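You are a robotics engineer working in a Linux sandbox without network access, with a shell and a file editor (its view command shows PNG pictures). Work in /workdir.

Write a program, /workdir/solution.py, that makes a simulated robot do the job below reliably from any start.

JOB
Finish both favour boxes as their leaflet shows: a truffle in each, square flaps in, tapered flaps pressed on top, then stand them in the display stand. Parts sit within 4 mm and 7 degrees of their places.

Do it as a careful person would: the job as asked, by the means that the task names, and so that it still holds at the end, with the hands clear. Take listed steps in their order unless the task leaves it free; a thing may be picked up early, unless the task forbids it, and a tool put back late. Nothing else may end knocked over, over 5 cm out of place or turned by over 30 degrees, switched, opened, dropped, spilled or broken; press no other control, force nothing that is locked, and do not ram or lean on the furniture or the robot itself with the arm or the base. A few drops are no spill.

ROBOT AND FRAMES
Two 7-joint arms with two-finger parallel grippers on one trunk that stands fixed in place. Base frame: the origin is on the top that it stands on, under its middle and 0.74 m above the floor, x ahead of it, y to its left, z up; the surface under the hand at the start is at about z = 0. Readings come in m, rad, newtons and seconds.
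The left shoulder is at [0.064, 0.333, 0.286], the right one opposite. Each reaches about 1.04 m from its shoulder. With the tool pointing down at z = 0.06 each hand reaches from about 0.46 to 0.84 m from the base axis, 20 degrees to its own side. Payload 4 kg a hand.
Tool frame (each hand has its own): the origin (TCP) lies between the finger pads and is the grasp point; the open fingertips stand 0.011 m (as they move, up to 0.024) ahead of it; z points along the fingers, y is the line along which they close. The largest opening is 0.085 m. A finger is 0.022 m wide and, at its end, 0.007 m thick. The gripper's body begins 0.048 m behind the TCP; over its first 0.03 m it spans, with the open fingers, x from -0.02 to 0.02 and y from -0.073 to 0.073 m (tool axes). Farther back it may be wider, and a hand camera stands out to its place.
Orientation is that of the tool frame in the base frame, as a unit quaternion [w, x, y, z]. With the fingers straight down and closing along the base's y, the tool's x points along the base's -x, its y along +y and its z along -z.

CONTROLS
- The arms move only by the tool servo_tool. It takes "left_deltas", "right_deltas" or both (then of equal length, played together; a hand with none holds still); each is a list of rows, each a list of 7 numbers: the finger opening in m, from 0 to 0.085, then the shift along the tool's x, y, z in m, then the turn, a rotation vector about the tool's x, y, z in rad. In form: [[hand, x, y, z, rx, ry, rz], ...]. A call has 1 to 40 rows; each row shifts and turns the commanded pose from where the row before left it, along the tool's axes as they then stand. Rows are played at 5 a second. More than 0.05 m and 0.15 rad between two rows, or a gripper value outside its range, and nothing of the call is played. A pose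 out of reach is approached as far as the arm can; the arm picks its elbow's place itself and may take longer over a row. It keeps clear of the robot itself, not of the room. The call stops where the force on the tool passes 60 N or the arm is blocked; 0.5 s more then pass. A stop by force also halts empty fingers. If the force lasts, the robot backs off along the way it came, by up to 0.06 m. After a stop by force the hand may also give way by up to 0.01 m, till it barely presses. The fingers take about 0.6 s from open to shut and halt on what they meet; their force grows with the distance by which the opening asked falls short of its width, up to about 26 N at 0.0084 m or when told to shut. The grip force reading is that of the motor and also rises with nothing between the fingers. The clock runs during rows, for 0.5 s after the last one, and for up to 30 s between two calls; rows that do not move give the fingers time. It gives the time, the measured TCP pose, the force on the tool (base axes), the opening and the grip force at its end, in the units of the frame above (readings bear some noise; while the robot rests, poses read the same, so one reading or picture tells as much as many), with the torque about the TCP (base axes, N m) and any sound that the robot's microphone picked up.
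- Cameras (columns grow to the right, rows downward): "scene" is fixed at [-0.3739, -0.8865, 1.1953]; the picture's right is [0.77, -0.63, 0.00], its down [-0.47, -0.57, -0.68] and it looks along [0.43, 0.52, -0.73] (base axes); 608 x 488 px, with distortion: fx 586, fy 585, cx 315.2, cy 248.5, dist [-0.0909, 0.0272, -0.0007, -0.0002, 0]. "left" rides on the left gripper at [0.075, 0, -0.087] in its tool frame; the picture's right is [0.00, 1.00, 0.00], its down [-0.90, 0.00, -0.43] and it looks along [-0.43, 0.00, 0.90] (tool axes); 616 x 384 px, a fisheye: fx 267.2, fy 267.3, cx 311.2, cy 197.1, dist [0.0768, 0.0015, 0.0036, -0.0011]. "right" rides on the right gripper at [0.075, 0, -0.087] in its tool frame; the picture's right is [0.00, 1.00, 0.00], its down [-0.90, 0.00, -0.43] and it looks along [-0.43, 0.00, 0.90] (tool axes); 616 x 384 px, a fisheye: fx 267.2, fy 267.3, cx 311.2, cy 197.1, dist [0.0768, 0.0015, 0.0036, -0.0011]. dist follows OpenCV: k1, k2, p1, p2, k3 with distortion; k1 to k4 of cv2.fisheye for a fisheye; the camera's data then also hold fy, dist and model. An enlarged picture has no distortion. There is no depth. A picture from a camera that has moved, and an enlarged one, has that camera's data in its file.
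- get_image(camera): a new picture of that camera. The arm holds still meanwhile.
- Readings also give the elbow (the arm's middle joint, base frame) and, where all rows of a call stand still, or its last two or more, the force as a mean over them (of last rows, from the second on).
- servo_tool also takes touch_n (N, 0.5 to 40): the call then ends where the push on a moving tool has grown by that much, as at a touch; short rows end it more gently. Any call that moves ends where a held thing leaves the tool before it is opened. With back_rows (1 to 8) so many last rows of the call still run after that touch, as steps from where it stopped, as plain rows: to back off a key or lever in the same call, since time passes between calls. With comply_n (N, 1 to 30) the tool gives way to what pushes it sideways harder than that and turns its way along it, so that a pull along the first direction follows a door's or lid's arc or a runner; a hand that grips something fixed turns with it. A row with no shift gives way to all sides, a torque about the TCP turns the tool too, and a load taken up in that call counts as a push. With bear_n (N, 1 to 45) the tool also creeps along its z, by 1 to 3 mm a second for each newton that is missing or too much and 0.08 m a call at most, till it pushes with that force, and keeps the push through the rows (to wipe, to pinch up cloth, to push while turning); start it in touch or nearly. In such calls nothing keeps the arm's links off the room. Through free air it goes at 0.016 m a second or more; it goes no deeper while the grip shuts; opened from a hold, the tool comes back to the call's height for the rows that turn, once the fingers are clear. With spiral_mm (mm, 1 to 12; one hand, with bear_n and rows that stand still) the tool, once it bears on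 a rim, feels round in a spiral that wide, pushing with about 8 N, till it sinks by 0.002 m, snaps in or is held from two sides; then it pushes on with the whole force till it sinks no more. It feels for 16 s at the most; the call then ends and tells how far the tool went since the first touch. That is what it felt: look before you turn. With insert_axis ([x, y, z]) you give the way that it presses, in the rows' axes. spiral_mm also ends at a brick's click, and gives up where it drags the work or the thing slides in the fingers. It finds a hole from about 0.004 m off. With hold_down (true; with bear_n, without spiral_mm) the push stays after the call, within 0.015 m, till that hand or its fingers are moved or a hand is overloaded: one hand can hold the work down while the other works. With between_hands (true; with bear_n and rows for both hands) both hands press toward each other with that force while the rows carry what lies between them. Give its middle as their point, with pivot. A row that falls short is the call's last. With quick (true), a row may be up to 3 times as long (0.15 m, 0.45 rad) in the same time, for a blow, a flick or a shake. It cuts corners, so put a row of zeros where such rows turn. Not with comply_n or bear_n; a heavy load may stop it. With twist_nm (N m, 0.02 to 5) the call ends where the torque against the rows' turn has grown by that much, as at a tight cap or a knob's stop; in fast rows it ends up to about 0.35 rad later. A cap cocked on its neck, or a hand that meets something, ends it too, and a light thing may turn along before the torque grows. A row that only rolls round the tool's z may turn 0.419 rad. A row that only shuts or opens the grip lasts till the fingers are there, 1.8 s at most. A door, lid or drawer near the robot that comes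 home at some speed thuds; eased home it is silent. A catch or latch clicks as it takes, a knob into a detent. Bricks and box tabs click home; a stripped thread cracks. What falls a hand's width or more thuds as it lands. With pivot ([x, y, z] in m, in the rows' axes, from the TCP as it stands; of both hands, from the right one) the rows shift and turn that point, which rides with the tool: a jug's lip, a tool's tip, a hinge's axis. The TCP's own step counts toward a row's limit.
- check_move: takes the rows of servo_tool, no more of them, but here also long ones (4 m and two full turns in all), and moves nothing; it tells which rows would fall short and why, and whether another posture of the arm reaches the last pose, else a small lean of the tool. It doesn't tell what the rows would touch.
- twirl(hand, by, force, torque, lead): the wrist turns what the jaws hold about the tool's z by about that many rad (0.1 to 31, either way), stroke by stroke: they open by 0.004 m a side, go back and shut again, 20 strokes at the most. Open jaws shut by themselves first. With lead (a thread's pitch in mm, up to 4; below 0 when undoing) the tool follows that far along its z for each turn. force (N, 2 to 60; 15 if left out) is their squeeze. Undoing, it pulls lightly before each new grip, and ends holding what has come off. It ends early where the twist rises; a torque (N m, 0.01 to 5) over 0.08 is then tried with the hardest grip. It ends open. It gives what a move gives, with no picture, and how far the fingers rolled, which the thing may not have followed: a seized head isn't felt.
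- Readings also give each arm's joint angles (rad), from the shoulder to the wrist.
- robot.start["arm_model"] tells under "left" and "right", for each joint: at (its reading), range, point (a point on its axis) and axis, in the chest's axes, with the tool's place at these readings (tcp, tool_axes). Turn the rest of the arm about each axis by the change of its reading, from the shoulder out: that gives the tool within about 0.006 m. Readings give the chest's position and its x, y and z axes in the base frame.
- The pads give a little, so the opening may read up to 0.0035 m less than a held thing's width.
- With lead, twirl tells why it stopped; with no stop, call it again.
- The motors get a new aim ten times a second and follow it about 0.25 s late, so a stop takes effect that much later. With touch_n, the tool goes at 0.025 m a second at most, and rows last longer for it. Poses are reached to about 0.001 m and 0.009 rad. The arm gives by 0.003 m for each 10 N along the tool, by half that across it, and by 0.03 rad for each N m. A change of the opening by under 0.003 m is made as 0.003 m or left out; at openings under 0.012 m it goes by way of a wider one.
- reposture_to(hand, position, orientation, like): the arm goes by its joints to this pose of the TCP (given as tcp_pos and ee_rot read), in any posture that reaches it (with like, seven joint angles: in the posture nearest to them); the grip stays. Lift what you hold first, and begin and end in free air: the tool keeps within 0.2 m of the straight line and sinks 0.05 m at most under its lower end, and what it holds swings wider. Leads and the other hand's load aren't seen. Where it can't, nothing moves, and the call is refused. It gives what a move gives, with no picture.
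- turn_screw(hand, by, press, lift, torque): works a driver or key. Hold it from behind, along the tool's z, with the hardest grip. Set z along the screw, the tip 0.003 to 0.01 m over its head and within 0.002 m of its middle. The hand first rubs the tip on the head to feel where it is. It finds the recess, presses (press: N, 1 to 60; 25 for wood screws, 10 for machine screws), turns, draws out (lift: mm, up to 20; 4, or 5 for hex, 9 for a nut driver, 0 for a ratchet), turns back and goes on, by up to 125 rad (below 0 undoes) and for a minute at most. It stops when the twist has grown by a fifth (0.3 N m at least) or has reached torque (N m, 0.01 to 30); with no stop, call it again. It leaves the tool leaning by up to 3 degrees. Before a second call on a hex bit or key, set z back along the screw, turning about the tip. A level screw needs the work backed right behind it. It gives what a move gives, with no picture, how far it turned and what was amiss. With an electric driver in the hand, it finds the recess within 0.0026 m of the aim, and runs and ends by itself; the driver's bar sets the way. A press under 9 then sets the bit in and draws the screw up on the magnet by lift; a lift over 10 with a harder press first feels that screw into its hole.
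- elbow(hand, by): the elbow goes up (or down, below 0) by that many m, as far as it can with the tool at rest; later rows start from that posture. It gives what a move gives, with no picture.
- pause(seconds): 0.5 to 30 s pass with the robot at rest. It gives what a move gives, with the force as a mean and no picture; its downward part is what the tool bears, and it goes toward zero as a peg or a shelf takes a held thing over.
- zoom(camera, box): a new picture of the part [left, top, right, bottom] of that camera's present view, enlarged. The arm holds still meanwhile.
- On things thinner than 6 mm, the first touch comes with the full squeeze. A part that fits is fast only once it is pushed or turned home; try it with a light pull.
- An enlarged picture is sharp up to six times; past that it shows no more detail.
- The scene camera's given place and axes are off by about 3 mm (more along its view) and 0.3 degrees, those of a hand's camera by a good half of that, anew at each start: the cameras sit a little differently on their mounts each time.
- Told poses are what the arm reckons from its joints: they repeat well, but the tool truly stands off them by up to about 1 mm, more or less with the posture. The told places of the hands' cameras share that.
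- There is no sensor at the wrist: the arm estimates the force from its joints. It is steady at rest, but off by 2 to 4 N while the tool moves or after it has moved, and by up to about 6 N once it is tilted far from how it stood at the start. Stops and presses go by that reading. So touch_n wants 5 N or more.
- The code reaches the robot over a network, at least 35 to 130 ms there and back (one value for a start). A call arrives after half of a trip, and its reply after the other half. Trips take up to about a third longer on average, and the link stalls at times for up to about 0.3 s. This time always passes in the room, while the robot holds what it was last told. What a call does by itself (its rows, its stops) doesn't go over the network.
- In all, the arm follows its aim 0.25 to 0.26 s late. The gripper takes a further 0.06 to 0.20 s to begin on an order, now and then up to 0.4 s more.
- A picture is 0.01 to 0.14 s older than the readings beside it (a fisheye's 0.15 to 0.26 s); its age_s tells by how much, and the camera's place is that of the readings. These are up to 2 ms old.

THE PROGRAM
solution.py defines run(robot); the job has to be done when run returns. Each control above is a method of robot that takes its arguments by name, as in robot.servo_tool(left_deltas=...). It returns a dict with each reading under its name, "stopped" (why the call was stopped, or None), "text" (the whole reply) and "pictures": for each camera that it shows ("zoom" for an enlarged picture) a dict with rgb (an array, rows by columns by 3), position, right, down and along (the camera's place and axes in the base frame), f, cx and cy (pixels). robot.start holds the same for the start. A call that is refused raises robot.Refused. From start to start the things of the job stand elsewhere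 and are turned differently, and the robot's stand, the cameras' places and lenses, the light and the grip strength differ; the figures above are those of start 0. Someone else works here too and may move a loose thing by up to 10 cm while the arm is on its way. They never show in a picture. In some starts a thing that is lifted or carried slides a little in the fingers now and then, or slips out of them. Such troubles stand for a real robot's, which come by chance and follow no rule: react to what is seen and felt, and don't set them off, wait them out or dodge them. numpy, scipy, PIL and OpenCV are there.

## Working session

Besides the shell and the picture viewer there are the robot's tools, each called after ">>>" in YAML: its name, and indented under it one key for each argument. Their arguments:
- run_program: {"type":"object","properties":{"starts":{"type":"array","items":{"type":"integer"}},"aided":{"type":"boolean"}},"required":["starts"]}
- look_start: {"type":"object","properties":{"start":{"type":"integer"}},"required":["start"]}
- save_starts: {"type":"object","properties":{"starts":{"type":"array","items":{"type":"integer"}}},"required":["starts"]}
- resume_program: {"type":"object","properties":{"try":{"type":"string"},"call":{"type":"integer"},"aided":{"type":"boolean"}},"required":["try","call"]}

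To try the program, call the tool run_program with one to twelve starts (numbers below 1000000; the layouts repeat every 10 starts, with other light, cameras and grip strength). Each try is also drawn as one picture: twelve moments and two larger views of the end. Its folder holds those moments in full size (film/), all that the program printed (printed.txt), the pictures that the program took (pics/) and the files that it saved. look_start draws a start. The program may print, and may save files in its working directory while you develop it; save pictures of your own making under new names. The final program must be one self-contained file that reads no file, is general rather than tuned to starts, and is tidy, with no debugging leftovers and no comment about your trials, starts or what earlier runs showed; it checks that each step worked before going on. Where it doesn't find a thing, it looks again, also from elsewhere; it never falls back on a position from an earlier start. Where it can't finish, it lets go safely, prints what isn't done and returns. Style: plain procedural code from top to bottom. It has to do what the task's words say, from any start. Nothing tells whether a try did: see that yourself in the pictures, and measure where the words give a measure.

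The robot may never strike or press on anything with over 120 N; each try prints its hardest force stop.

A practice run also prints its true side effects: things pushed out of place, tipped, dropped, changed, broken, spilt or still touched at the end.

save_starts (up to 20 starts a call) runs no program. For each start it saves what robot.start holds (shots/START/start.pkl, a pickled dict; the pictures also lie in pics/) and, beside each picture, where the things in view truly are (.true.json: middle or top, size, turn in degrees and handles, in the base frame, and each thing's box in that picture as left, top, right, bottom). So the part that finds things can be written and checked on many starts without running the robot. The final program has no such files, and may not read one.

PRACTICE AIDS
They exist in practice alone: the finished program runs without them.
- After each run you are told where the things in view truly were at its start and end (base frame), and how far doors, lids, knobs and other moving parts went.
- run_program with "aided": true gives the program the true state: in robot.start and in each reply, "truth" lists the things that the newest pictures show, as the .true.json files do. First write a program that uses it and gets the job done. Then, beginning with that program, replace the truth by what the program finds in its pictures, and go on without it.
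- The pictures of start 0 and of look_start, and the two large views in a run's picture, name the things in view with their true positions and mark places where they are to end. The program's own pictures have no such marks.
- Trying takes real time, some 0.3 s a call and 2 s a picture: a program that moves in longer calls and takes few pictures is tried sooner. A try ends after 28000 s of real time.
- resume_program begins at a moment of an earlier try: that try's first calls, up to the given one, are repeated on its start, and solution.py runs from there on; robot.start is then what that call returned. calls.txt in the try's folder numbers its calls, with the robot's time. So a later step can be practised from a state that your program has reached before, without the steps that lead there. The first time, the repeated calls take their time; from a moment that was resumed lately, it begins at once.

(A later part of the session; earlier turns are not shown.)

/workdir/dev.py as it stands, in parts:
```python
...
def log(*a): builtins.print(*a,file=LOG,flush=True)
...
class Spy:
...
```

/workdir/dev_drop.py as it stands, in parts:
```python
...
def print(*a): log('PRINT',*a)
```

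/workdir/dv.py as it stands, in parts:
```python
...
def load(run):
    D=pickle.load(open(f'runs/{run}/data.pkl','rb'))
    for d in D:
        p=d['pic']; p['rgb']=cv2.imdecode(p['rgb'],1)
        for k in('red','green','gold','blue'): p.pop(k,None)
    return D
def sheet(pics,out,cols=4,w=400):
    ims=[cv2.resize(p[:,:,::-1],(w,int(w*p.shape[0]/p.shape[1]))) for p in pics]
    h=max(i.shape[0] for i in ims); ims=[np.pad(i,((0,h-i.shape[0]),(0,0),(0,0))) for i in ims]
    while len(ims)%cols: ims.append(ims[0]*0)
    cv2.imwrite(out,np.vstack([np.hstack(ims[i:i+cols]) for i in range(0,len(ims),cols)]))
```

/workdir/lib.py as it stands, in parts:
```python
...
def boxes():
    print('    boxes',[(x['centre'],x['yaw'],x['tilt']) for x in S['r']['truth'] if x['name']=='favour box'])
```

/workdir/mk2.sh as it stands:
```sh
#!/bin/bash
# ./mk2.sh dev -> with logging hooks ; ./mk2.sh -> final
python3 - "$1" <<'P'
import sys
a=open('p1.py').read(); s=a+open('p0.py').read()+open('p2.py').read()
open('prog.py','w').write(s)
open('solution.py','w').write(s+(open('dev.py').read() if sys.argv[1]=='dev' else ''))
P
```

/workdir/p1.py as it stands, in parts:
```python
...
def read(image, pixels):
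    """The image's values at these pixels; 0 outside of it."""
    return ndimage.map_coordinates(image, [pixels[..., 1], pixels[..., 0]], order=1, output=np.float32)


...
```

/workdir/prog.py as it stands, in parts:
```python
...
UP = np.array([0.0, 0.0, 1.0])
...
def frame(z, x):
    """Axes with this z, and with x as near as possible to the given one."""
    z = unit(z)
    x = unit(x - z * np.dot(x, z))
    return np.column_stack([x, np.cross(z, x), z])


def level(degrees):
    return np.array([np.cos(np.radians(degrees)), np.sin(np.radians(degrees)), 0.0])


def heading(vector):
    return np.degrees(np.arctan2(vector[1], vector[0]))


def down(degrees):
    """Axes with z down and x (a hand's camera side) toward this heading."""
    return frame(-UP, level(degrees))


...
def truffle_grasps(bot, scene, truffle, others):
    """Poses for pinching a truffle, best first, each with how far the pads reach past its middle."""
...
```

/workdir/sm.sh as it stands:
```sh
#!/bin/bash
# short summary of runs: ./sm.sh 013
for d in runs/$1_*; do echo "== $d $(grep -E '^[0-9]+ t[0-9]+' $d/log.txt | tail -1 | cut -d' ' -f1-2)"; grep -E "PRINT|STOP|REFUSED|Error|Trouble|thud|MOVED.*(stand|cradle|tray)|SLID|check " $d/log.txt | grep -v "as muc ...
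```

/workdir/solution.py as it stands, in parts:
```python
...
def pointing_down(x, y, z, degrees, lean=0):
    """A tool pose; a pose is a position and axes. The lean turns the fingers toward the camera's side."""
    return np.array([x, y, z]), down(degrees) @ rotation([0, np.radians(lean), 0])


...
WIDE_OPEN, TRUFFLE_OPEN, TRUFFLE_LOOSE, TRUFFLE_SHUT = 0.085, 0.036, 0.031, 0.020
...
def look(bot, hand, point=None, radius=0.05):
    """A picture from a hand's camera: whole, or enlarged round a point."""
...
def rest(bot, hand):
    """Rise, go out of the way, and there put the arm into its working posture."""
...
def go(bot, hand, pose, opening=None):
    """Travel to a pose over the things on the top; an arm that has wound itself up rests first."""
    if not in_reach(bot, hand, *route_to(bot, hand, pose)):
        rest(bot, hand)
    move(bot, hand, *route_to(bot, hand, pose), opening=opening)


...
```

```bash
cd /workdir && python3 - <<'P'
import re,glob,numpy as np
num=lambda s:np.array([float(x) for x in re.findall(r'-?\d+\.?\d*',s)])
for d in sorted(glob.glob('runs/01[2-59]_*')+glob.glob('runs/020_*')):
    try: L=open(d+'/log.txt').read().split('\n')
    except: continue
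    out=[]
    for l in L:
        m=re.search(r'held(?: SLID)? (\d+) (left|right) (\[.*?\]) (\[.*?\]).*err base (\[.*?\]) mouth',l)
        if m:
            h=num(m[3]); e=num(m[5]); r=num(m[4])
            if m[2]=='left': z=h[2]+e[2]*0.94; 
            else: z=h[2]+(e[2] if abs(e[2])>abs(e[1]) else -e[1])
            if abs(z)>3.5 or abs(h[0])>4.5 or np.abs(r).max()>4: out.append(f"{m[2][0]}{m[1]}:x{h[0]:.0f},z{z:.0f},r{r[1]:.0f}")
    slip=sum('left the tool' in l and 'PRINT' not in l for l in L); mv=sum('no longer in its place' in l for l in L)
    if out or slip or mv: print(d[5:],'SLIP'*slip,'MOVED'*mv,' '.join(out))
print(len(glob.glob('runs/01[2-59]_*')+glob.glob('runs/020_*')))
P
```

```text
012_start0  MOVED 
012_start2   r28:x-1,z-5,r-0 l32:x-44,z124,r1 l34:x-44,z124,r1 r38:x-1,z-5,r-0 r39:x-1,z-4,r-0 l42:x-44,z123,r2 l44:x-44,z123,r2 l47:x-44,z124,r2 l49:x-44,z124,r2
013_start20   r32:x-1,z4,r1 l35:x-40,z94,r0 l37:x-40,z85,r0 l45:x-39,z124,r-0 l47:x-39,z124,r-0
013_start21   l40:x-41,z124,r0 l42:x-41,z124,r0 l52:x-42,z123,r0 l54:x-41,z123,r0
013_start24   l32:x-39,z122,r0 l34:x-38,z122,r0 l42:x-40,z122,r0 l44:x-40,z122,r0
013_start25   l32:x-42,z94,r1 l34:x-42,z86,r1
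013_start26   l32:x-42,z123,r-0 l34:x-42,z123,r-0 l42:x-42,z122,r-0 l44:x-42,z122,r-1
013_start27  MOVED r35:x-1,z-4,r-0 r36:x-0,z-4,r-0 l39:x-41,z124,r0 l41:x-41,z123,r0 l49:x-42,z36,r0 l51:x-42,z28,r0
013_start28   l32:x-42,z122,r1 l34:x-42,z122,r1 l42:x-52,z121,r4 l44:x-52,z120,r4
013_start29 SLIP  l37:x-42,z93,r-0 l39:x-42,z85,r-0 l47:x-42,z37,r-0 l49:x-42,z29,r-0
014_start23   l32:x-41,z122,r0 l34:x-41,z122,r0 r38:x-1,z-4,r1 r39:x-1,z-4,r0 l41:x-41,z122,r-0 l43:x-41,z122,r-0
014_start25   r29:x-0,z-4,r-0 r30:x0,z-4,r-0 l32:x-42,z124,r0 l34:x-42,z124,r0 l41:x-42,z126,r0 l43:x-42,z126,r0
014_start30   l35:x-41,z122,r1 l37:x-41,z122,r1 r41:x-2,z-4,r0 r42:x-2,z-4,r-0 l44:x-40,z124,r0 l46:x-40,z124,r0
014_start31   l38:x-40,z123,r-0 l40:x-40,z123,r-0 l47:x-40,z121,r0 l49:x-40,z121,r0
014_start32   l32:x-43,z122,r0 l34:x-43,z122,r0 l41:x-43,z122,r0 l43:x-43,z122,r0
014_start33 SLIP  l36:x-49,z122,r0 l38:x-49,z123,r0 r42:x-0,z-4,r1 l45:x-41,z123,r-0 l47:x-41,z123,r-0
014_start34   l32:x-40,z120,r0 l34:x-39,z120,r0 l41:x-38,z124,r-2 l43:x-38,z124,r-2
014_start35   r29:x-1,z-4,r-0 l32:x-42,z122,r-0 l34:x-42,z122,r-0 r38:x-2,z-4,r0 r39:x-1,z-4,r-0 l41:x-43,z121,r0 l43:x-43,z122,r0
014_start36   l32:x-40,z122,r-0 l34:x-40,z123,r-0 r38:x-1,z-4,r0 l41:x-43,z122,r-0 l43:x-42,z122,r-0
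014_start37 SLIP MOVEDMOVEDMOVEDMOVEDMOVED 
014_start38  MOVED r34:x-1,z-4,r-0 l36:x-40,z123,r-0 l38:x-40,z124,r-0 r42:x-1,z-4,r1 r43:x-1,z-4,r0 l45:x-43,z37,r1 l47:x-43,z124,r0
014_start39   r29:x-1,z-4,r0 l32:x-40,z123,r0 l34:x-40,z123,r0 r38:x-1,z-4,r1 l41:x-39,z123,r0 l43:x-39,z123,r0
015_start34   l32:x2,z-4,r0 l34:x2,z-4,r0 l41:x-5,z-1,r3 l43:x-5,z-1,r3
015_start42   l41:x2,z-89,r0 l43:x2,z-98,r0
015_start46   l43:x-5,z-2,r1
019_start51   r36:x-2,z5,r1
019_start53   l32:x-5,z-1,r1
019_start54 SLIP  
019_start55   l32:x1,z-4,r0 l34:x1,z-4,r0
019_start59   l32:x-7,z11,r0 l34:x-6,z11,r0
020_start64   l36:x1,z4,r-1 l38:x1,z4,r-1
020_start66   l32:x-11,z2,r3 l34:x-11,z2,r3 r38:x-2,z5,r1 r39:x-1,z7,r1
43
```

```bash
cd /workdir
cat dev_drop.py | head -40; cat dv.py
```

```text
# ---- practice: open the fingers somewhere on the truffle's way
import random
DROPS={'n':0}
_get=Spy.__getattr__
def getattr2(s,name):
    f=_get(s,name)
    if name!='servo_tool': return f
    def g(**k):
        rows=k.get('left_deltas')
        if rows and rows[0][0]==TRUFFLE_SHUT and DROPS['n']<2 and np.linalg.norm(np.array(rows)[:,1:4],axis=1).sum()>0.03:
            if DROPS.get('at') is None: DROPS['at']=RNG.randrange(46)
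            i=DROPS['at']; DROPS['at']-=len(rows)
            if i<len(rows):
                DROPS['n']+=1; DROPS['at']=None
                log('PRINT   DROP',i,'of',len(rows))
                r=dict(f(**{**k,'left_deltas':rows[:i]+[[0.04]+x[1:] for x in (rows+[rows[-1]]*4)[i:i+4]][:40-i]}))
                r['stopped']='the held thing left the tool'
                return r
        return f(**k)
    return g
Spy.__getattr__=getattr2
wrap('fill',lambda *a:DROPS.update(n=0,at=None))
_cal=calibrate
def calibrate(bot,scene,hand,views):
    global RNG
    RNG=random.Random(int(bot.robot.start['pictures']['scene']['rgb'].sum()))
    if hand=='right': raise bot.robot.Refused('end of the drop test')
    return _cal(bot,scene,hand,views)

def print(*a): log('PRINT',*a)
import pickle, cv2, numpy as np, sys
def load(run):
    D=pickle.load(open(f'runs/{run}/data.pkl','rb'))
    for d in D:
        p=d['pic']; p['rgb']=cv2.imdecode(p['rgb'],1)
        for k in('red','green','gold','blue'): p.pop(k,None)
    return D
def sheet(pics,out,cols=4,w=400):
    ims=[cv2.resize(p[:,:,::-1],(w,int(w*p.shape[0]/p.shape[1]))) for p in pics]
    h=max(i.shape[0] for i in ims); ims=[np.pad(i,((0,h-i.shape[0]),(0,0),(0,0))) for i in ims]
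    while len(ims)%cols: ims.append(ims[0]*0)
    cv2.imwrite(out,np.vstack([np.hstack(ims[i:i+cols]) for i in range(0,len(ims),cols)]))
```

```bash
cd /workdir && cat > dev_boxdrop.py <<'P'

# ---- practice: open the fingers somewhere on a box's way
import random
DROPS={'n':0,'max':1,'at':None,'bot':None}
_get=Spy.__getattr__
def getattr2(s,name):
    f=_get(s,name)
    if name!='servo_tool': return f
    def g(**k):
        bot=DROPS['bot']; hand='left' if 'left_deltas' in k else 'right'; rows=k[hand+'_deltas']
        if bot and list(bot.load)==[hand] and DROPS['n']<DROPS['max'] and 'touch_n' not in k and np.linalg.norm(np.array(rows)[:,1:4],axis=1).sum()>0.02:
            if DROPS.get('at') is None: DROPS['at']=RNG.randrange(2,72)
            i=DROPS['at']; DROPS['at']-=len(rows)
            if i<len(rows):
                DROPS['n']+=1; DROPS['at']=None
                r=dict(f(**{**k,hand+'_deltas':rows[:i]+[[0.012 if hand=='left' else 0.085]+x[1:] for x in (rows+[rows[-1]]*4)[i:i+4]][:40-i]}))
                log('PRINT   DROP',hand,i,'of',len(rows),np.array(r[hand+'_tcp_pos'])*1000)
                r['stopped']='the held thing left the tool'
                return r
        return f(**k)
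    return g
Spy.__getattr__=getattr2
def print(*a): log('PRINT',*a)
_connect=connect
def connect(robot):
    global RNG
    RNG=random.Random(int(robot.start['pictures']['scene']['rgb'].sum()))
    return _connect(robot)
_display=display
def display(bot,scene):
    DROPS['bot']=bot
    _display(bot,scene)
    DROPS.update(n=0,at=None)
P
cat > e8.py <<'P'
def display(bot,scene):
    DROPS['bot']=bot
    try: _display(bot,scene)
    except Trouble:
        rest(bot,'left')
        for v in (pointing_down(0.16,-0.03,0.36,0),pointing_down(0.22,-0.15,0.36,0),pointing_down(0.22,0.1,0.33,45)):
            go(bot,'right',v,WIDE_OPEN); look(bot,'right')
        log('PRINT   LIES',[(x['centre'],x['yaw'],x['tilt']) for x in K['favour box']],[v[0]['now'] for n,v in K.items() if 'flap' in n])
        rest(bot,'right')
        scene.boxes.pop(); scene.wells.pop()
    DROPS.update(n=0,at=None)
P
./mk2.sh dev; cat dev_boxdrop.py e8.py >> solution.py
```

```text
(no output)
```

>>> run_program:
  starts: [70,72,73,75,77]
  aided: true

```text
start 70: the program ran to its end; ended at 148 s after 83 calls; force stops 0; side effects: none; picture: runs/027_start70/film.png
truly, at the start (base frame, m): display stand middle [0.209, -0.188, 0.011], turned -84.0 degrees; favour box middle [0.11, 0.181, 0.07], turned -87.0 degrees; wrapped truffle middle [0.079, -0.161, 0.015], turned -96.0 degrees; favour box middle [0.116, 0.051, 0.07], turned -87.0 degrees; wrapped truffle middle [0.041, -0.249, 0.015], turned 18.0 degrees; folded cream t-shirt middle [0.312, -0.655, 0.031], turned -89.0 degrees; folded cream t-shirt middle [0.315, -0.651, 0.01], turned -91.0 degrees; favour box leaflet middle [0.412, 0.061, 0.133], turned -89.0 degrees; second favour box back square flap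 middle [0.135, 0.035, 0.143], turned to 6.0 degrees (shut 90.0, open 6.0); second favour box back tapered flap middle [0.136, 0.072, 0.143], turned to -15.0 degrees (shut 90.0, open -15.0); second favour box front tapered flap middle [0.098, 0.03, 0.144], turned to -16.0 degrees (shut 90.0, open -16.0); second favour box front square flap middle [0.1, 0.067, 0.144], turned to 5.0 degrees (shut 90.0, open 5.0); first favour box back square flap middle [0.129, 0.165, 0.143], turned to 6.0 degrees (shut 90.0, open 6.0); first favour box front tapered flap middle [0.093, 0.16, 0.144], turned to -16.0 degrees (shut 90.0, open -16.0); first favour box back tapered flap middle [0.131, 0.202, 0.143], turned to -15.0 degrees (shut 90.0, open -15.0); first favour box front square flap middle [0.094, 0.197, 0.144], turned to 5.0 degrees (shut 90.0, open 5.0)
truly, at the end (base frame, m): display stand middle [0.209, -0.188, 0.011], turned -84.0 degrees; favour box middle [0.11, 0.181, 0.07], turned -87.0 degrees; wrapped truffle middle [0.169, 0.088, 0.011], turned -164.0 degrees; favour box middle [0.116, 0.051, 0.07], turned -87.0 degrees; wrapped truffle middle [0.041, -0.249, 0.015], turned 18.0 degrees; folded cream t-shirt middle [0.312, -0.655, 0.031], turned -89.0 degrees; folded cream t-shirt middle [0.315, -0.651, 0.01], turned -91.0 degrees; first favour box back tapered flap middle [0.131, 0.202, 0.143], turned to -15.0 degrees (shut 90.0, open -15.0); first favour box front square flap middle [0.094, 0.197, 0.144], turned to 5.0 degrees (shut 90.0, open 5.0); first favour box back square flap middle [0.129, 0.165, 0.143], turned to 6.0 degrees (shut 90.0, open 6.0)
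truly, parts that move: second favour box back square flap turns from 90 (shut) to 6 (open) degrees: 6 at the start, 6 to 6 on the way, 6 at the end; second favour box back tapered flap turns from 90 (shut) to -15 (open) degrees: -15 at the start, -15 to -15 on the way, -15 at the end; second favour box front tapered flap turns from 90 (shut) to -16 (open) degrees: -16 at the start, -16 to -16 on the way, -16 at the end; second favour box front square flap turns from 90 (shut) to 5 (open) degrees: 5 at the start, 5 to 5 on the way, 5 at the end; first favour box back square flap turns from 90 (shut) to 6 (open) degrees: 6 at the start, 6 to 6 on the way, 6 at the end; first favour box front tapered flap turns from 90 (shut) to -16 (open) degrees: -16 at the start, -16 to -16 on the way, -16 at the end; first favour box back tapered flap turns from 90 (shut) to -15 (open) degrees: -15 at the start, -15 to -15 on the way, -15 at the end; first favour box front square flap turns from 90 (shut) to 5 (open) degrees: 5 at the start, 5 to 5 on the way, 5 at the end

start 72: the program ran to its end; ended at 360 s after 220 calls; force stops 0; side effects: none; picture: runs/027_start72/film.png
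truly, at the start (base frame, m): display stand middle [0.249, -0.17, 0.011], turned -91.0 degrees; favour box middle [0.122, 0.191, 0.07], turned -94.0 degrees; wrapped truffle middle [0.117, -0.179, 0.015], turned -80.0 degrees; favour box middle [0.113, 0.061, 0.07], turned -94.0 degrees; wrapped truffle middle [0.118, -0.231, 0.015], turned -156.0 degrees; favour box leaflet middle [0.44, -0.027, 0.133], turned -89.0 degrees; second favour box back square flap middle [0.13, 0.044, 0.143], turned to 6.0 degrees (shut 90.0, open 6.0); second favour box back tapered flap middle [0.136, 0.079, 0.143], turned to -15.0 degrees (shut 90.0, open -15.0); second favour box front tapered flap middle [0.093, 0.042, 0.144], turned to -16.0 degrees (shut 90.0, open -16.0); second favour box front square flap middle [0.099, 0.079, 0.144], turned to 5.0 degrees (shut 90.0, open 5.0); first favour box back square flap middle [0.139, 0.173, 0.143], turned to 6.0 degrees (shut 90.0, open 6.0); first favour box back tapered flap middle [0.145, 0.209, 0.143], turned to -15.0 degrees (shut 90.0, open -15.0); first favour box front tapered flap middle [0.102, 0.172, 0.144], turned to -16.0 degrees (shut 90.0, open -16.0); first favour box front square flap middle [0.108, 0.208, 0.144], turned to 5.0 degrees (shut 90.0, open 5.0); folded cream t-shirt middle [0.312, -0.655, 0.031], turned -89.0 degrees; folded cream t-shirt middle [0.315, -0.651, 0.01], turned -91.0 degrees
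truly, at the end (base frame, m): display stand middle [0.249, -0.17, 0.011], turned -91.0 degrees; favour box middle [0.251, 0.064, 0.032], turned 156.0 degrees; favour box middle [0.291, -0.057, 0.052], turned 148.0 degrees; wrapped truffle middle [0.27, -0.092, 0.034], turned 136.0 degrees; folded cream t-shirt middle [0.312, -0.655, 0.031], turned -89.0 degrees; folded cream t-shirt middle [0.315, -0.651, 0.01], turned -91.0 degrees
truly, parts that move: second favour box back square flap turns from 90 (shut) to 6 (open) degrees: 6 at the start, 6 to 90.2 on the way, 89.6 at the end; second favour box back tapered flap turns from 90 (shut) to -15 (open) degrees: -15 at the start, -15.6 to 89.6 on the way, 89.6 at the end; second favour box front tapered flap turns from 90 (shut) to -16 (open) degrees: -16 at the start, -16 to 90.4 on the way, 89.6 at the end; second favour box front square flap turns from 90 (shut) to 5 (open) degrees: 5 at the start, 5 to 91 on the way, 90.7 at the end; first favour box back square flap turns from 90 (shut) to 6 (open) degrees: 6 at the start, 6 to 91 on the way, 90.7 at the end; first favour box back tapered flap turns from 90 (shut) to -15 (open) degrees: -15 at the start, -17.3 to 90.3 on the way, 89.6 at the end; first favour box front tapered flap turns from 90 (shut) to -16 (open) degrees: -16 at the start, -16 to 90.2 on the way, 89.6 at the end; first favour box front square flap turns from 90 (shut) to 5 (open) degrees: 5 at the start, 5 to 90 on the way, 89.6 at the end

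start 73: the program ran to its end; ended at 314 s after 202 calls; force stops 0; side effects: none; picture: runs/027_start73/film.png
truly, at the start (base frame, m): display stand middle [0.219, -0.187, 0.011], turned -99.0 degrees; favour box middle [0.111, 0.175, 0.07], turned -90.0 degrees; wrapped truffle middle [0.069, -0.168, 0.015], turned -47.0 degrees; favour box middle [0.111, 0.045, 0.07], turned -90.0 degrees; wrapped truffle middle [0.078, -0.251, 0.015], turned 5.0 degrees; favour box leaflet middle [0.422, 0.009, 0.133], turned -91.0 degrees; second favour box back square flap middle [0.129, 0.029, 0.143], turned to 6.0 degrees (shut 90.0, open 6.0); second favour box back tapered flap middle [0.133, 0.065, 0.143], turned to -15.0 degrees (shut 90.0, open -15.0); second favour box front tapered flap middle [0.093, 0.025, 0.144], turned to -16.0 degrees (shut 90.0, open -16.0); second favour box front square flap middle [0.096, 0.062, 0.144], turned to 5.0 degrees (shut 90.0, open 5.0); first favour box back square flap middle [0.129, 0.159, 0.143], turned to 6.0 degrees (shut 90.0, open 6.0); folded cream t-shirt middle [0.312, -0.655, 0.031], turned -89.0 degrees; first favour box back tapered flap middle [0.133, 0.195, 0.143], turned to -15.0 degrees (shut 90.0, open -15.0); first favour box front tapered flap middle [0.093, 0.155, 0.144], turned to -16.0 degrees (shut 90.0, open -16.0); folded cream t-shirt middle [0.315, -0.651, 0.01], turned -91.0 degrees; box cradle middle [0.11, 0.11, 0.029], turned -90.0 degrees
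truly, at the end (base frame, m): display stand middle [0.219, -0.187, 0.011], turned -99.0 degrees; favour box middle [0.253, -0.022, 0.074], turned 83.0 degrees; favour box middle [0.213, 0.025, 0.032], turned -87.0 degrees; wrapped truffle middle [0.256, 0.04, 0.013], turned 130.0 degrees; folded cream t-shirt middle [0.312, -0.655, 0.031], turned -89.0 degrees; folded cream t-shirt middle [0.315, -0.651, 0.01], turned -91.0 degrees
truly, parts that move: second favour box back square flap turns from 90 (shut) to 6 (open) degrees: 6 at the start, 6 to 90.2 on the way, 89.6 at the end; second favour box back tapered flap turns from 90 (shut) to -15 (open) degrees: -15 at the start, -15.3 to 90.1 on the way, 89.6 at the end; second favour box front tapered flap turns from 90 (shut) to -16 (open) degrees: -16 at the start, -16 to 90.4 on the way, 89.6 at the end; second favour box front square flap turns from 90 (shut) to 5 (open) degrees: 5 at the start, 5 to 91 on the way, 90.7 at the end; first favour box back square flap turns from 90 (shut) to 6 (open) degrees: 6 at the start, 6 to 90.2 on the way, 89.6 at the end; first favour box back tapered flap turns from 90 (shut) to -15 (open) degrees: -15 at the start, -16.4 to 89.7 on the way, 89.7 at the end; first favour box front tapered flap turns from 90 (shut) to -16 (open) degrees: -16 at the start, -16.6 to 90.4 on the way, 89.7 at the end; first favour box front square flap turns from 90 (shut) to 5 (open) degrees: 5 at the start, 5 to 91 on the way, 90.7 at the end

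start 75: the program ran to its end; ended at 316 s after 201 calls; force stops 0; side effects: none; picture: runs/027_start75/film.png
truly, at the start (base frame, m): display stand middle [0.226, -0.173, 0.011], turned -92.0 degrees; favour box middle [0.111, 0.175, 0.07], turned -90.0 degrees; wrapped truffle middle [0.104, -0.164, 0.015], turned -60.0 degrees; favour box middle [0.111, 0.045, 0.07], turned -90.0 degrees; wrapped truffle middle [0.094, -0.222, 0.015], turned -20.0 degrees; folded cream t-shirt middle [0.312, -0.655, 0.031], turned -89.0 degrees; folded cream t-shirt middle [0.315, -0.651, 0.01], turned -91.0 degrees; favour box leaflet middle [0.442, 0.015, 0.133], turned -95.0 degrees; second favour box back square flap middle [0.129, 0.029, 0.143], turned to 6.0 degrees (shut 90.0, open 6.0); second favour box back tapered flap middle [0.133, 0.065, 0.143], turned to -15.0 degrees (shut 90.0, open -15.0); second favour box front tapered flap middle [0.093, 0.025, 0.144], turned to -16.0 degrees (shut 90.0, open -16.0); second favour box front square flap middle [0.096, 0.062, 0.144], turned to 5.0 degrees (shut 90.0, open 5.0); first favour box back square flap middle [0.129, 0.159, 0.143], turned to 6.0 degrees (shut 90.0, open 6.0)
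truly, at the end (base frame, m): display stand middle [0.226, -0.173, 0.011], turned -92.0 degrees; favour box middle [0.242, 0.059, 0.017], turned -98.0 degrees; favour box middle [0.223, -0.239, 0.073], turned 88.0 degrees; wrapped truffle middle [0.223, -0.22, 0.024], turned 84.0 degrees; folded cream t-shirt middle [0.312, -0.655, 0.031], turned -89.0 degrees; folded cream t-shirt middle [0.315, -0.651, 0.01], turned -91.0 degrees
truly, parts that move: second favour box back square flap turns from 90 (shut) to 6 (open) degrees: 6 at the start, 6 to 91 on the way, 90.7 at the end; second favour box back tapered flap turns from 90 (shut) to -15 (open) degrees: -15 at the start, -15.1 to 90.4 on the way, 89.7 at the end; second favour box front tapered flap turns from 90 (shut) to -16 (open) degrees: -16 at the start, -16.7 to 90.2 on the way, 89.7 at the end; second favour box front square flap turns from 90 (shut) to 5 (open) degrees: 5 at the start, 5 to 90.1 on the way, 89.6 at the end; first favour box back square flap turns from 90 (shut) to 6 (open) degrees: 6 at the start, 6 to 90.1 on the way, 89.6 at the end; first favour box back tapered flap turns from 90 (shut) to -15 (open) degrees: -15 at the start, -15 to 89.6 on the way, 89.6 at the end; first favour box front square flap turns from 90 (shut) to 5 (open) degrees: 5 at the start, 5 to 91 on the way, 90.7 at the end; first favour box front tapered flap turns from 90 (shut) to -16 (open) degrees: -16 at the start, -16.6 to 90.3 on the way, 89.6 at the end

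start 77: the program ran to its end; ended at 300 s after 184 calls; force stops 0; side effects: none; picture: runs/027_start77/film.png
truly, at the start (base frame, m): display stand middle [0.206, -0.187, 0.011], turned -90.0 degrees; favour box middle [0.107, 0.173, 0.07], turned -87.0 degrees; wrapped truffle middle [0.094, -0.166, 0.015], turned -50.0 degrees; favour box middle [0.114, 0.043, 0.07], turned -87.0 degrees; wrapped truffle middle [0.094, -0.225, 0.015], turned -10.0 degrees; favour box leaflet middle [0.426, 0.004, 0.133], turned -84.0 degrees; folded cream t-shirt middle [0.312, -0.655, 0.031], turned -89.0 degrees; folded cream t-shirt middle [0.315, -0.651, 0.01], turned -91.0 degrees; second favour box back square flap middle [0.133, 0.028, 0.143], turned to 6.0 degrees (shut 90.0, open 6.0); second favour box back tapered flap middle [0.135, 0.064, 0.143], turned to -15.0 degrees (shut 90.0, open -15.0); second favour box front tapered flap middle [0.097, 0.022, 0.144], turned to -16.0 degrees (shut 90.0, open -16.0); second favour box front square flap middle [0.098, 0.058, 0.144], turned to 5.0 degrees (shut 90.0, open 5.0); first favour box back square flap middle [0.126, 0.157, 0.143], turned to 6.0 degrees (shut 90.0, open 6.0); first favour box back tapered flap middle [0.127, 0.194, 0.143], turned to -15.0 degrees (shut 90.0, open -15.0); first favour box front square flap middle [0.091, 0.188, 0.144], turned to 5.0 degrees (shut 90.0, open 5.0); box cradle middle [0.109, 0.108, 0.029], turned -87.0 degrees
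truly, at the end (base frame, m): display stand middle [0.206, -0.187, 0.011], turned -90.0 degrees; favour box middle [0.301, 0.049, 0.032], turned -142.0 degrees; favour box middle [0.284, -0.014, 0.017], turned -149.0 degrees; wrapped truffle middle [0.271, -0.034, 0.017], turned 163.0 degrees; folded cream t-shirt middle [0.312, -0.655, 0.031], turned -89.0 degrees; folded cream t-shirt middle [0.315, -0.651, 0.01], turned -91.0 degrees
truly, parts that move: second favour box back square flap turns from 90 (shut) to 6 (open) degrees: 6 at the start, 6 to 91 on the way, 90.7 at the end; second favour box back tapered flap turns from 90 (shut) to -15 (open) degrees: -15 at the start, -16 to 90.4 on the way, 89.6 at the end; second favour box front tapered flap turns from 90 (shut) to -16 (open) degrees: -16 at the start, -16 to 89.7 on the way, 89.6 at the end; second favour box front square flap turns from 90 (shut) to 5 (open) degrees: 5 at the start, 5 to 90.1 on the way, 89.6 at the end; first favour box back square flap turns from 90 (shut) to 6 (open) degrees: 6 at the start, 6 to 91 on the way, 89.7 at the end; first favour box back tapered flap turns from 90 (shut) to -15 (open) degrees: -15 at the start, -15.1 to 89.6 on the way, 89.6 at the end; first favour box front square flap turns from 90 (shut) to 5 (open) degrees: 5 at the start, 5 to 91 on the way, 89.7 at the end; first favour box front tapered flap turns from 90 (shut) to -16 (open) degrees: -16 at the start, -16 to 90.4 on the way, 89.6 at the end
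```

```bash
cd /workdir && cp final_v1.py solution.py && ./sm.sh 027 230; python3 - <<'P'
from dv import *
import glob
ims=[]
for d in sorted(glob.glob('runs/027_*')):
    D=[x for x in load(d[5:]) if x['tag']=='display']
    ims+=[D[k]['pic']['rgb'] for k in range(0,len(D),3)]
sheet(ims,'v.png',3,500)
P
```

```text
== runs/027_start70 83 t148
38 t71 l [235.1 180.2 69.9] F [-0.7 -3.3 2. ] w20.5 g0 [ 0.3 0.4 -0.5 2.5 0.6 0.3 -0.6] stopped in row 5 (left hand): the held thing left the tool; the commanded pose is now the measured one STOP stopped in row 5 (left hand): the 
PRINT Trying again: the held thing slipped out of the fingers.
PRINT Trying again: the truffle is out of reach.
PRINT Trying again: the truffle is out of reach.
PRINT Trying again: the truffle is out of reach.
PRINT Trying again: the truffle is out of reach.
PRINT Trying again: the truffle is out of reach.
PRINT Trying again: the truffle is out of reach.
PRINT Stopping: the truffle is out of reach. Not done: filling the boxes, folding the square flaps, folding the tapered flaps, standing the boxes.
== runs/027_start72 220 t360
167 t264 l [ 250. -194.1 201.4] F [0.8 1.1 0.4] w12.0 g0 [ 0.6 0.6 -0.8 1.6 0.4 0.8 0.1] heard: thud
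PRINT DROP left 3 of 8 [ 250. -194.1 201.4]
PRINT LIES [([0.119, 0.191, 0.07], -94.0, 179), ([0.289, -0.055, 0.052], 152.0, 84)] [89.6, 89.6, 89.6, 90.7, 90.8, 89.6, 89.6, 89.6]
205 t336 l [228.7 -19.8 330.2] F [1.7 1.4 0.6] w12.0 g0 [-0.2 0. -1.2 1.8 -0.2 1. 0.7] heard: thud, thud
PRINT DROP left 12 of 14 [228.7 -19.8 330.2]
PRINT LIES [([0.251, 0.064, 0.032], 156.0, 84), ([0.291, -0.057, 0.052], 148.0, 84)] [89.6, 89.6, 89.6, 90.7, 90.7, 89.6, 89.6, 89.6]
== runs/027_start73 202 t314
152 t228 r [245.3 -34.5 363.6] F [ 0.5 -0.2 0.5] w85.1 g0 [ 0.6 0.1 -0.5 1.6 0. 1.5 -1.8] heard: thud
PRINT DROP right 1 of 23 [245.3 -34.5 363.6]
PRINT LIES [([0.112, 0.174, 0.07], -90.0, 178), ([0.212, 0.017, 0.017], -89.0, 106)] [89.6, 89.6, 89.6, 90.7, 89.6, 89.6, 89.6, 90.7]
187 t289 l [243.9 0.6 354.7] F [ 0.7 -0.4 0.2] w12.2 g0 [-0.3 -0.2 -0.8 2. -0.7 1.1 1.3] heard: thud
PRINT DROP left 6 of 14 [243.9 0.6 354.7]
PRINT LIES [([0.253, -0.022, 0.074], 83.0, 33), ([0.213, 0.025, 0.032], -87.0, 84)] [89.6, 89.6, 89.6, 90.7, 89.6, 89.7, 89.7, 90.7]
== runs/027_start75 201 t316
189 t301 r [250.8 -21.6 367.2] F [-0.3 1.1 -0.1] w85.1 g0 [ 0.5 0.2 -0.6 1.5 0.1 1.5 -1.9] heard: thud
PRINT DROP right 3 of 25 [250.8 -21.6 367.2]
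PRINT LIES [([0.242, 0.059, 0.017], -98.0, 106), ([0.223, -0.239, 0.073], 88.0, 0)] [90.7, 89.7, 89.7, 89.6, 89.6, 89.6, 90.7, 89.6]
== runs/027_start77 184 t300
151 t243 r [320.9 -27.2 460.8] F [-1.4 1.2 -1. ] w85.3 g0 [ 0. 0.3 0.1 2.4 -1.6 1.8 0.3] heard: thud
PRINT DROP right 17 of 23 [320.9 -27.2 460.8]
PRINT LIES [([0.107, 0.174, 0.07], -87.0, 178), ([0.285, -0.013, 0.017], -149.0, 106)] [90.7, 89.6, 89.6, 89.6, 89.7, 89.6, 89.7, 89.6]
172 t283 r [319. -27.8 461.2] F [-2.9 0.6 0.1] w85.3 g0 [-0.1 0.3 -0.1 2.4 -1.6 1.7 0.3] heard: thud, thud
PRINT DROP right 20 of 25 [319. -27.8 461.2]
PRINT LIES [([0.301, 0.049, 0.032], -142.0, 121), ([0.284, -0.014, 0.017], -149.0, 106)] [90.7, 89.6, 89.6, 89.6, 89.7, 89.6, 89.7, 89.6]
```

View /workdir/v.png

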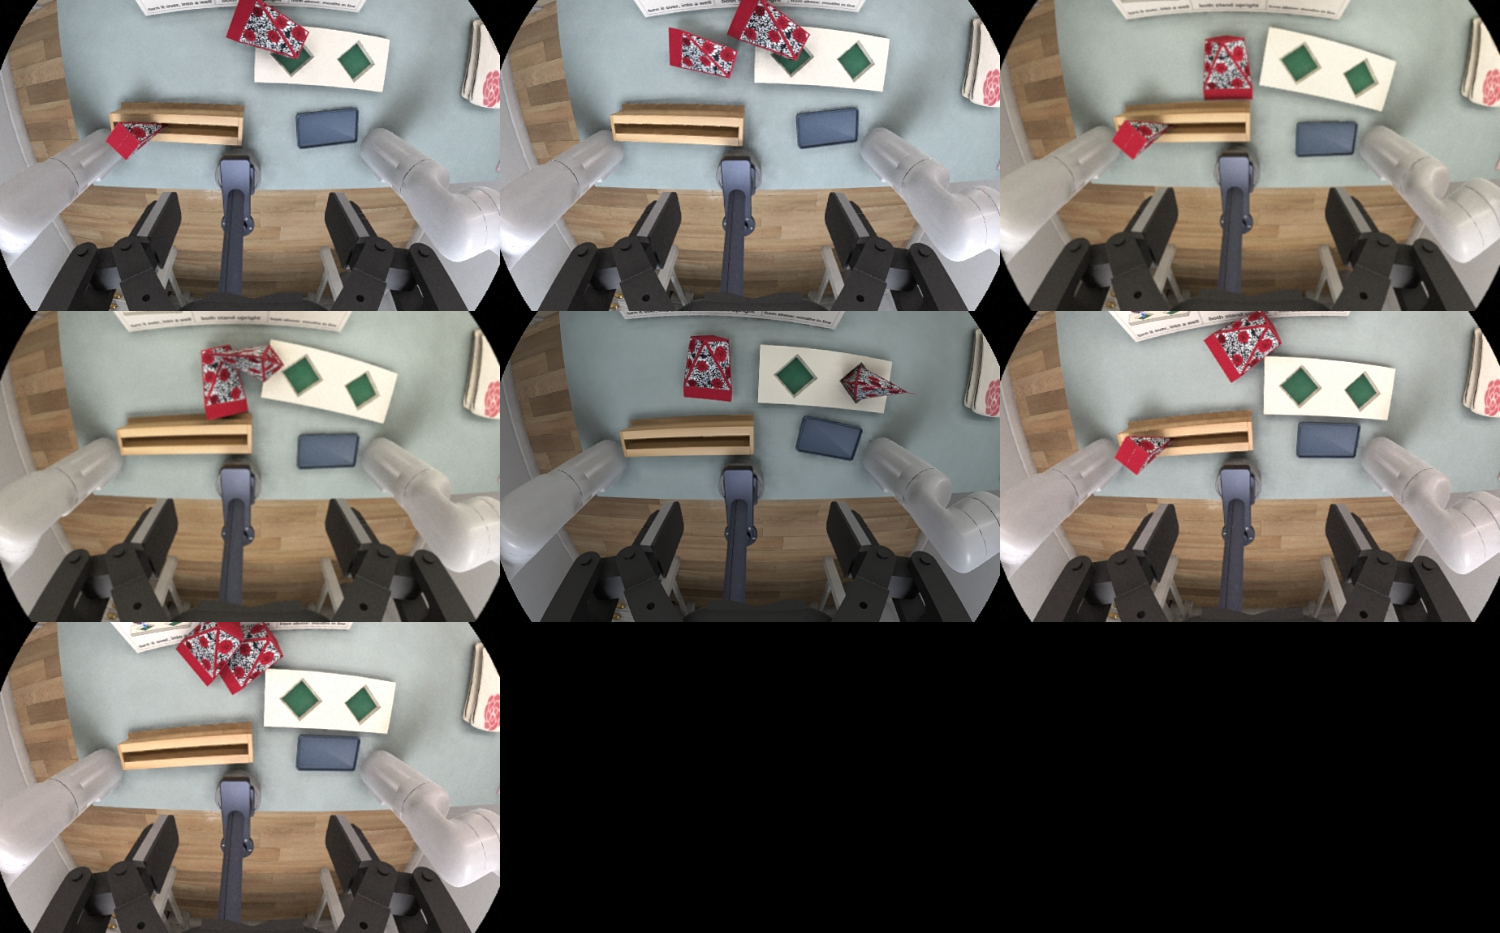

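```bash
cd /workdir && sed -n '/^3[5-9] /,$p' runs/027_start70/log.txt | sed 's/  */ /g; s/head pan, tilt: \[[^]]*\]//' | cut -c1-200 | head -30; python3 - <<'P'
from prog import *
S=SimpleNamespace
bot=S(shoulder={'right':np.array([0.06,-0.33,0.157]),'left':np.array([0.06,0.33,0.157])})
scene=S(boxes=[S(pose=(np.array([0.11,0.181,0.13]),down(-87))),S(pose=(np.array([0.116,0.051,0.13]),down(-87)))],wells=[(np.array([0.202,-0.123,0.011]),frame(UP,level(-84))),(np.array([0.216,-0.253,0.011]),frame(UP,level(-84)))],tray=None,failed_pinches=[])
for t in ([0.169,0.088,0.011],[0.156,0.088,0.011],[0.18,0.088,0.011],[0.16,0.15,0.011]):
    g=truffle_grasps(bot,scene,np.array(t),[])
    print(t,len(g),[(round(heading(p[1][:,0])),round(np.degrees(np.arcsin(p[1][2,0]))),round(d*1000)) for p,d in g][:30])
P
```

```text
35 t61 l [ 77.7 -161.8 32.5] F [-0.1 -1.9 -0.2] w24.8 g19 [ 0.9 1.1 -1. 1.7 1. 1. 0.9]
 pinch depth 7.0
37 t70 l [235. 132.2 70.5] F [-1.9 -1.4 -0.6] w24.8 g19 [ 0.5 0.4 -0.5 2.4 0.5 0.4 -0.7]
 MOVED wrapped truffle [0.233, 0.134, 0.053] 41.0 -> [0.167, 0.095, 0.012] -138.0 129
38 t71 l [235.1 180.2 69.9] F [-0.7 -3.3 2. ] w20.5 g0 [ 0.3 0.4 -0.5 2.5 0.6 0.3 -0.6] stopped in row 5 (left hand): the held thing left the tool; the commanded pose is now the measured one STOP stop
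PRINT Trying again: the held thing slipped out of the fingers.
 MOVED wrapped truffle [0.167, 0.095, 0.012] -138.0 -> [0.169, 0.087, 0.012] -163.0 96
40 t77 l [187.6 180. 205.3] F [-0.2 -2.6 -0.1] w36.3 g0 [ 0.2 -0.1 -0.6 2.3 -0.1 0.9 2.3]
 box 10 open 1.00 582 [112.7 180.4 129.8] [ 5.3 5.1 -15.9 -13.8] err base [ 1.5 -0.3 -1.2] mouth [ 2.1 -0.2 -1.2] roll 0.3 [5.0, 6.0, -16.0, -15.0]
43 t81 l [ 129.7 -129.7 219.6] F [ 0.4 -0.3 1.4] w36.3 g0 [ 1.1 0.5 -0.4 1.6 0.2 1.1 -0. ]
 truffles 11 [[171.0, 86.0, 11.0], [44.0, -250.0, 15.0]] true [[0.169, 0.088, 0.011], [0.041, -0.249, 0.015]]
PRINT Trying again: the truffle is out of reach.
46 t87 l [187.7 180.2 205.8] F [-0.4 -0.8 0.5] w36.3 g0 [ 0.6 -0.1 -0.2 2.3 -0. 0.9 2.2]
 box 12 open 0.99 570 [113.1 180.7 129.9] [ 5.2 5.1 -16. -13.8] err base [ 1.8 -0. -1.1] mouth [ 2.4 0.1 -1.1] roll 0.3 [5.0, 6.0, -16.0, -15.0]
49 t91 l [ 129.3 -130. 219.4] F [ 0. -0.2 0.9] w36.3 g0 [ 1.2 0.5 -0.3 1.6 0.1 1.1 0. ]
 truffles 13 [[171.0, 85.0, 11.0], [44.0, -249.0, 15.0]] true [[0.169, 0.088, 0.011], [0.041, -0.249, 0.015]]
PRINT Trying again: the truffle is out of reach.
52 t96 l [187.7 181. 205.4] F [ 0.1 -2.6 0.7] w36.3 g0 [ 0.8 -0.1 -0. 2.3 0. 0.9 2.1]
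 box 14 open 1.00 572 [112.8 180.6 129.7] [ 5.4 5.1 -15.9 -14. ] err base [ 1.5 -0.1 -1.3] mouth [ 2.2 -0. -1.3] roll 0.3 [5.0, 6.0, -16.0, -15.0]
55 t100 l [ 130. -129.5 220.4] F [-1.5 -0.7 1.2] w36.3 g0 [ 1.3 0.5 -0.1 1.6 0.1 1.1 0.1]
 truffles 15 [[171.0, 85.0, 11.0], [44.0, -249.0, 15.0]] true [[0.169, 0.088, 0.011], [0.041, -0.249, 0.015]]
PRINT Trying again: the truffle is out of reach.
58 t106 l [187.9 180.6 204.2] F [-1. -1.2 1.9] w36.3 g0 [ 0.9 -0.1 0. 2.3 0. 0.9 2.1]
 box 16 open 1.00 582 [112.8 180.7 129.8] [ 5.4 5.1 -15.9 -14.1] err base [ 1.5 -0.1 -1.2] mouth [ 2.5 0. -1.3] roll 0.2 [5.0, 6.0, -16.0, -15.0]
61 t110 l [ 129.8 -130.3 220.3] F [-2.5 -2.4 0.2] w36.3 g0 [ 1.3 0.5 -0.1 1.6 0.1 1.1 0.1]
 truffles 17 [[171.0, 85.0, 11.0], [44.0, -250.0, 15.0]] true [[0.169, 0.088, 0.011], [0.041, -0.249, 0.015]]
PRINT Trying again: the truffle is out of reach.
64 t115 l [187.2 180.9 205.1] F [-0.3 -2.1 2.2] w36.3 g0 [ 0.9 -0.1 0. 2.3 0. 0.9 2.1]
 box 18 open 1.00 574 [113. 180.5 129.7] [ 5.5 5.1 -15.9 -14.1] err base [ 1.8 -0.3 -1.3] mouth [ 2.8 -0.2 -1.3] roll 0.2 [5.0, 6.0, -16.0, -15.0]
67 t119 l [ 129.6 -129.9 219.2] F [-1.1 -1.4 1.9] w36.3 g0 [ 1.4 0.5 -0.1 1.6 0. 1.1 0.1]
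[0.169, 0.088, 0.011] 0 []
[0.156, 0.088, 0.011] 0 []
[0.18, 0.088, 0.011] 0 []
[0.16, 0.15, 0.011] 0 []
```

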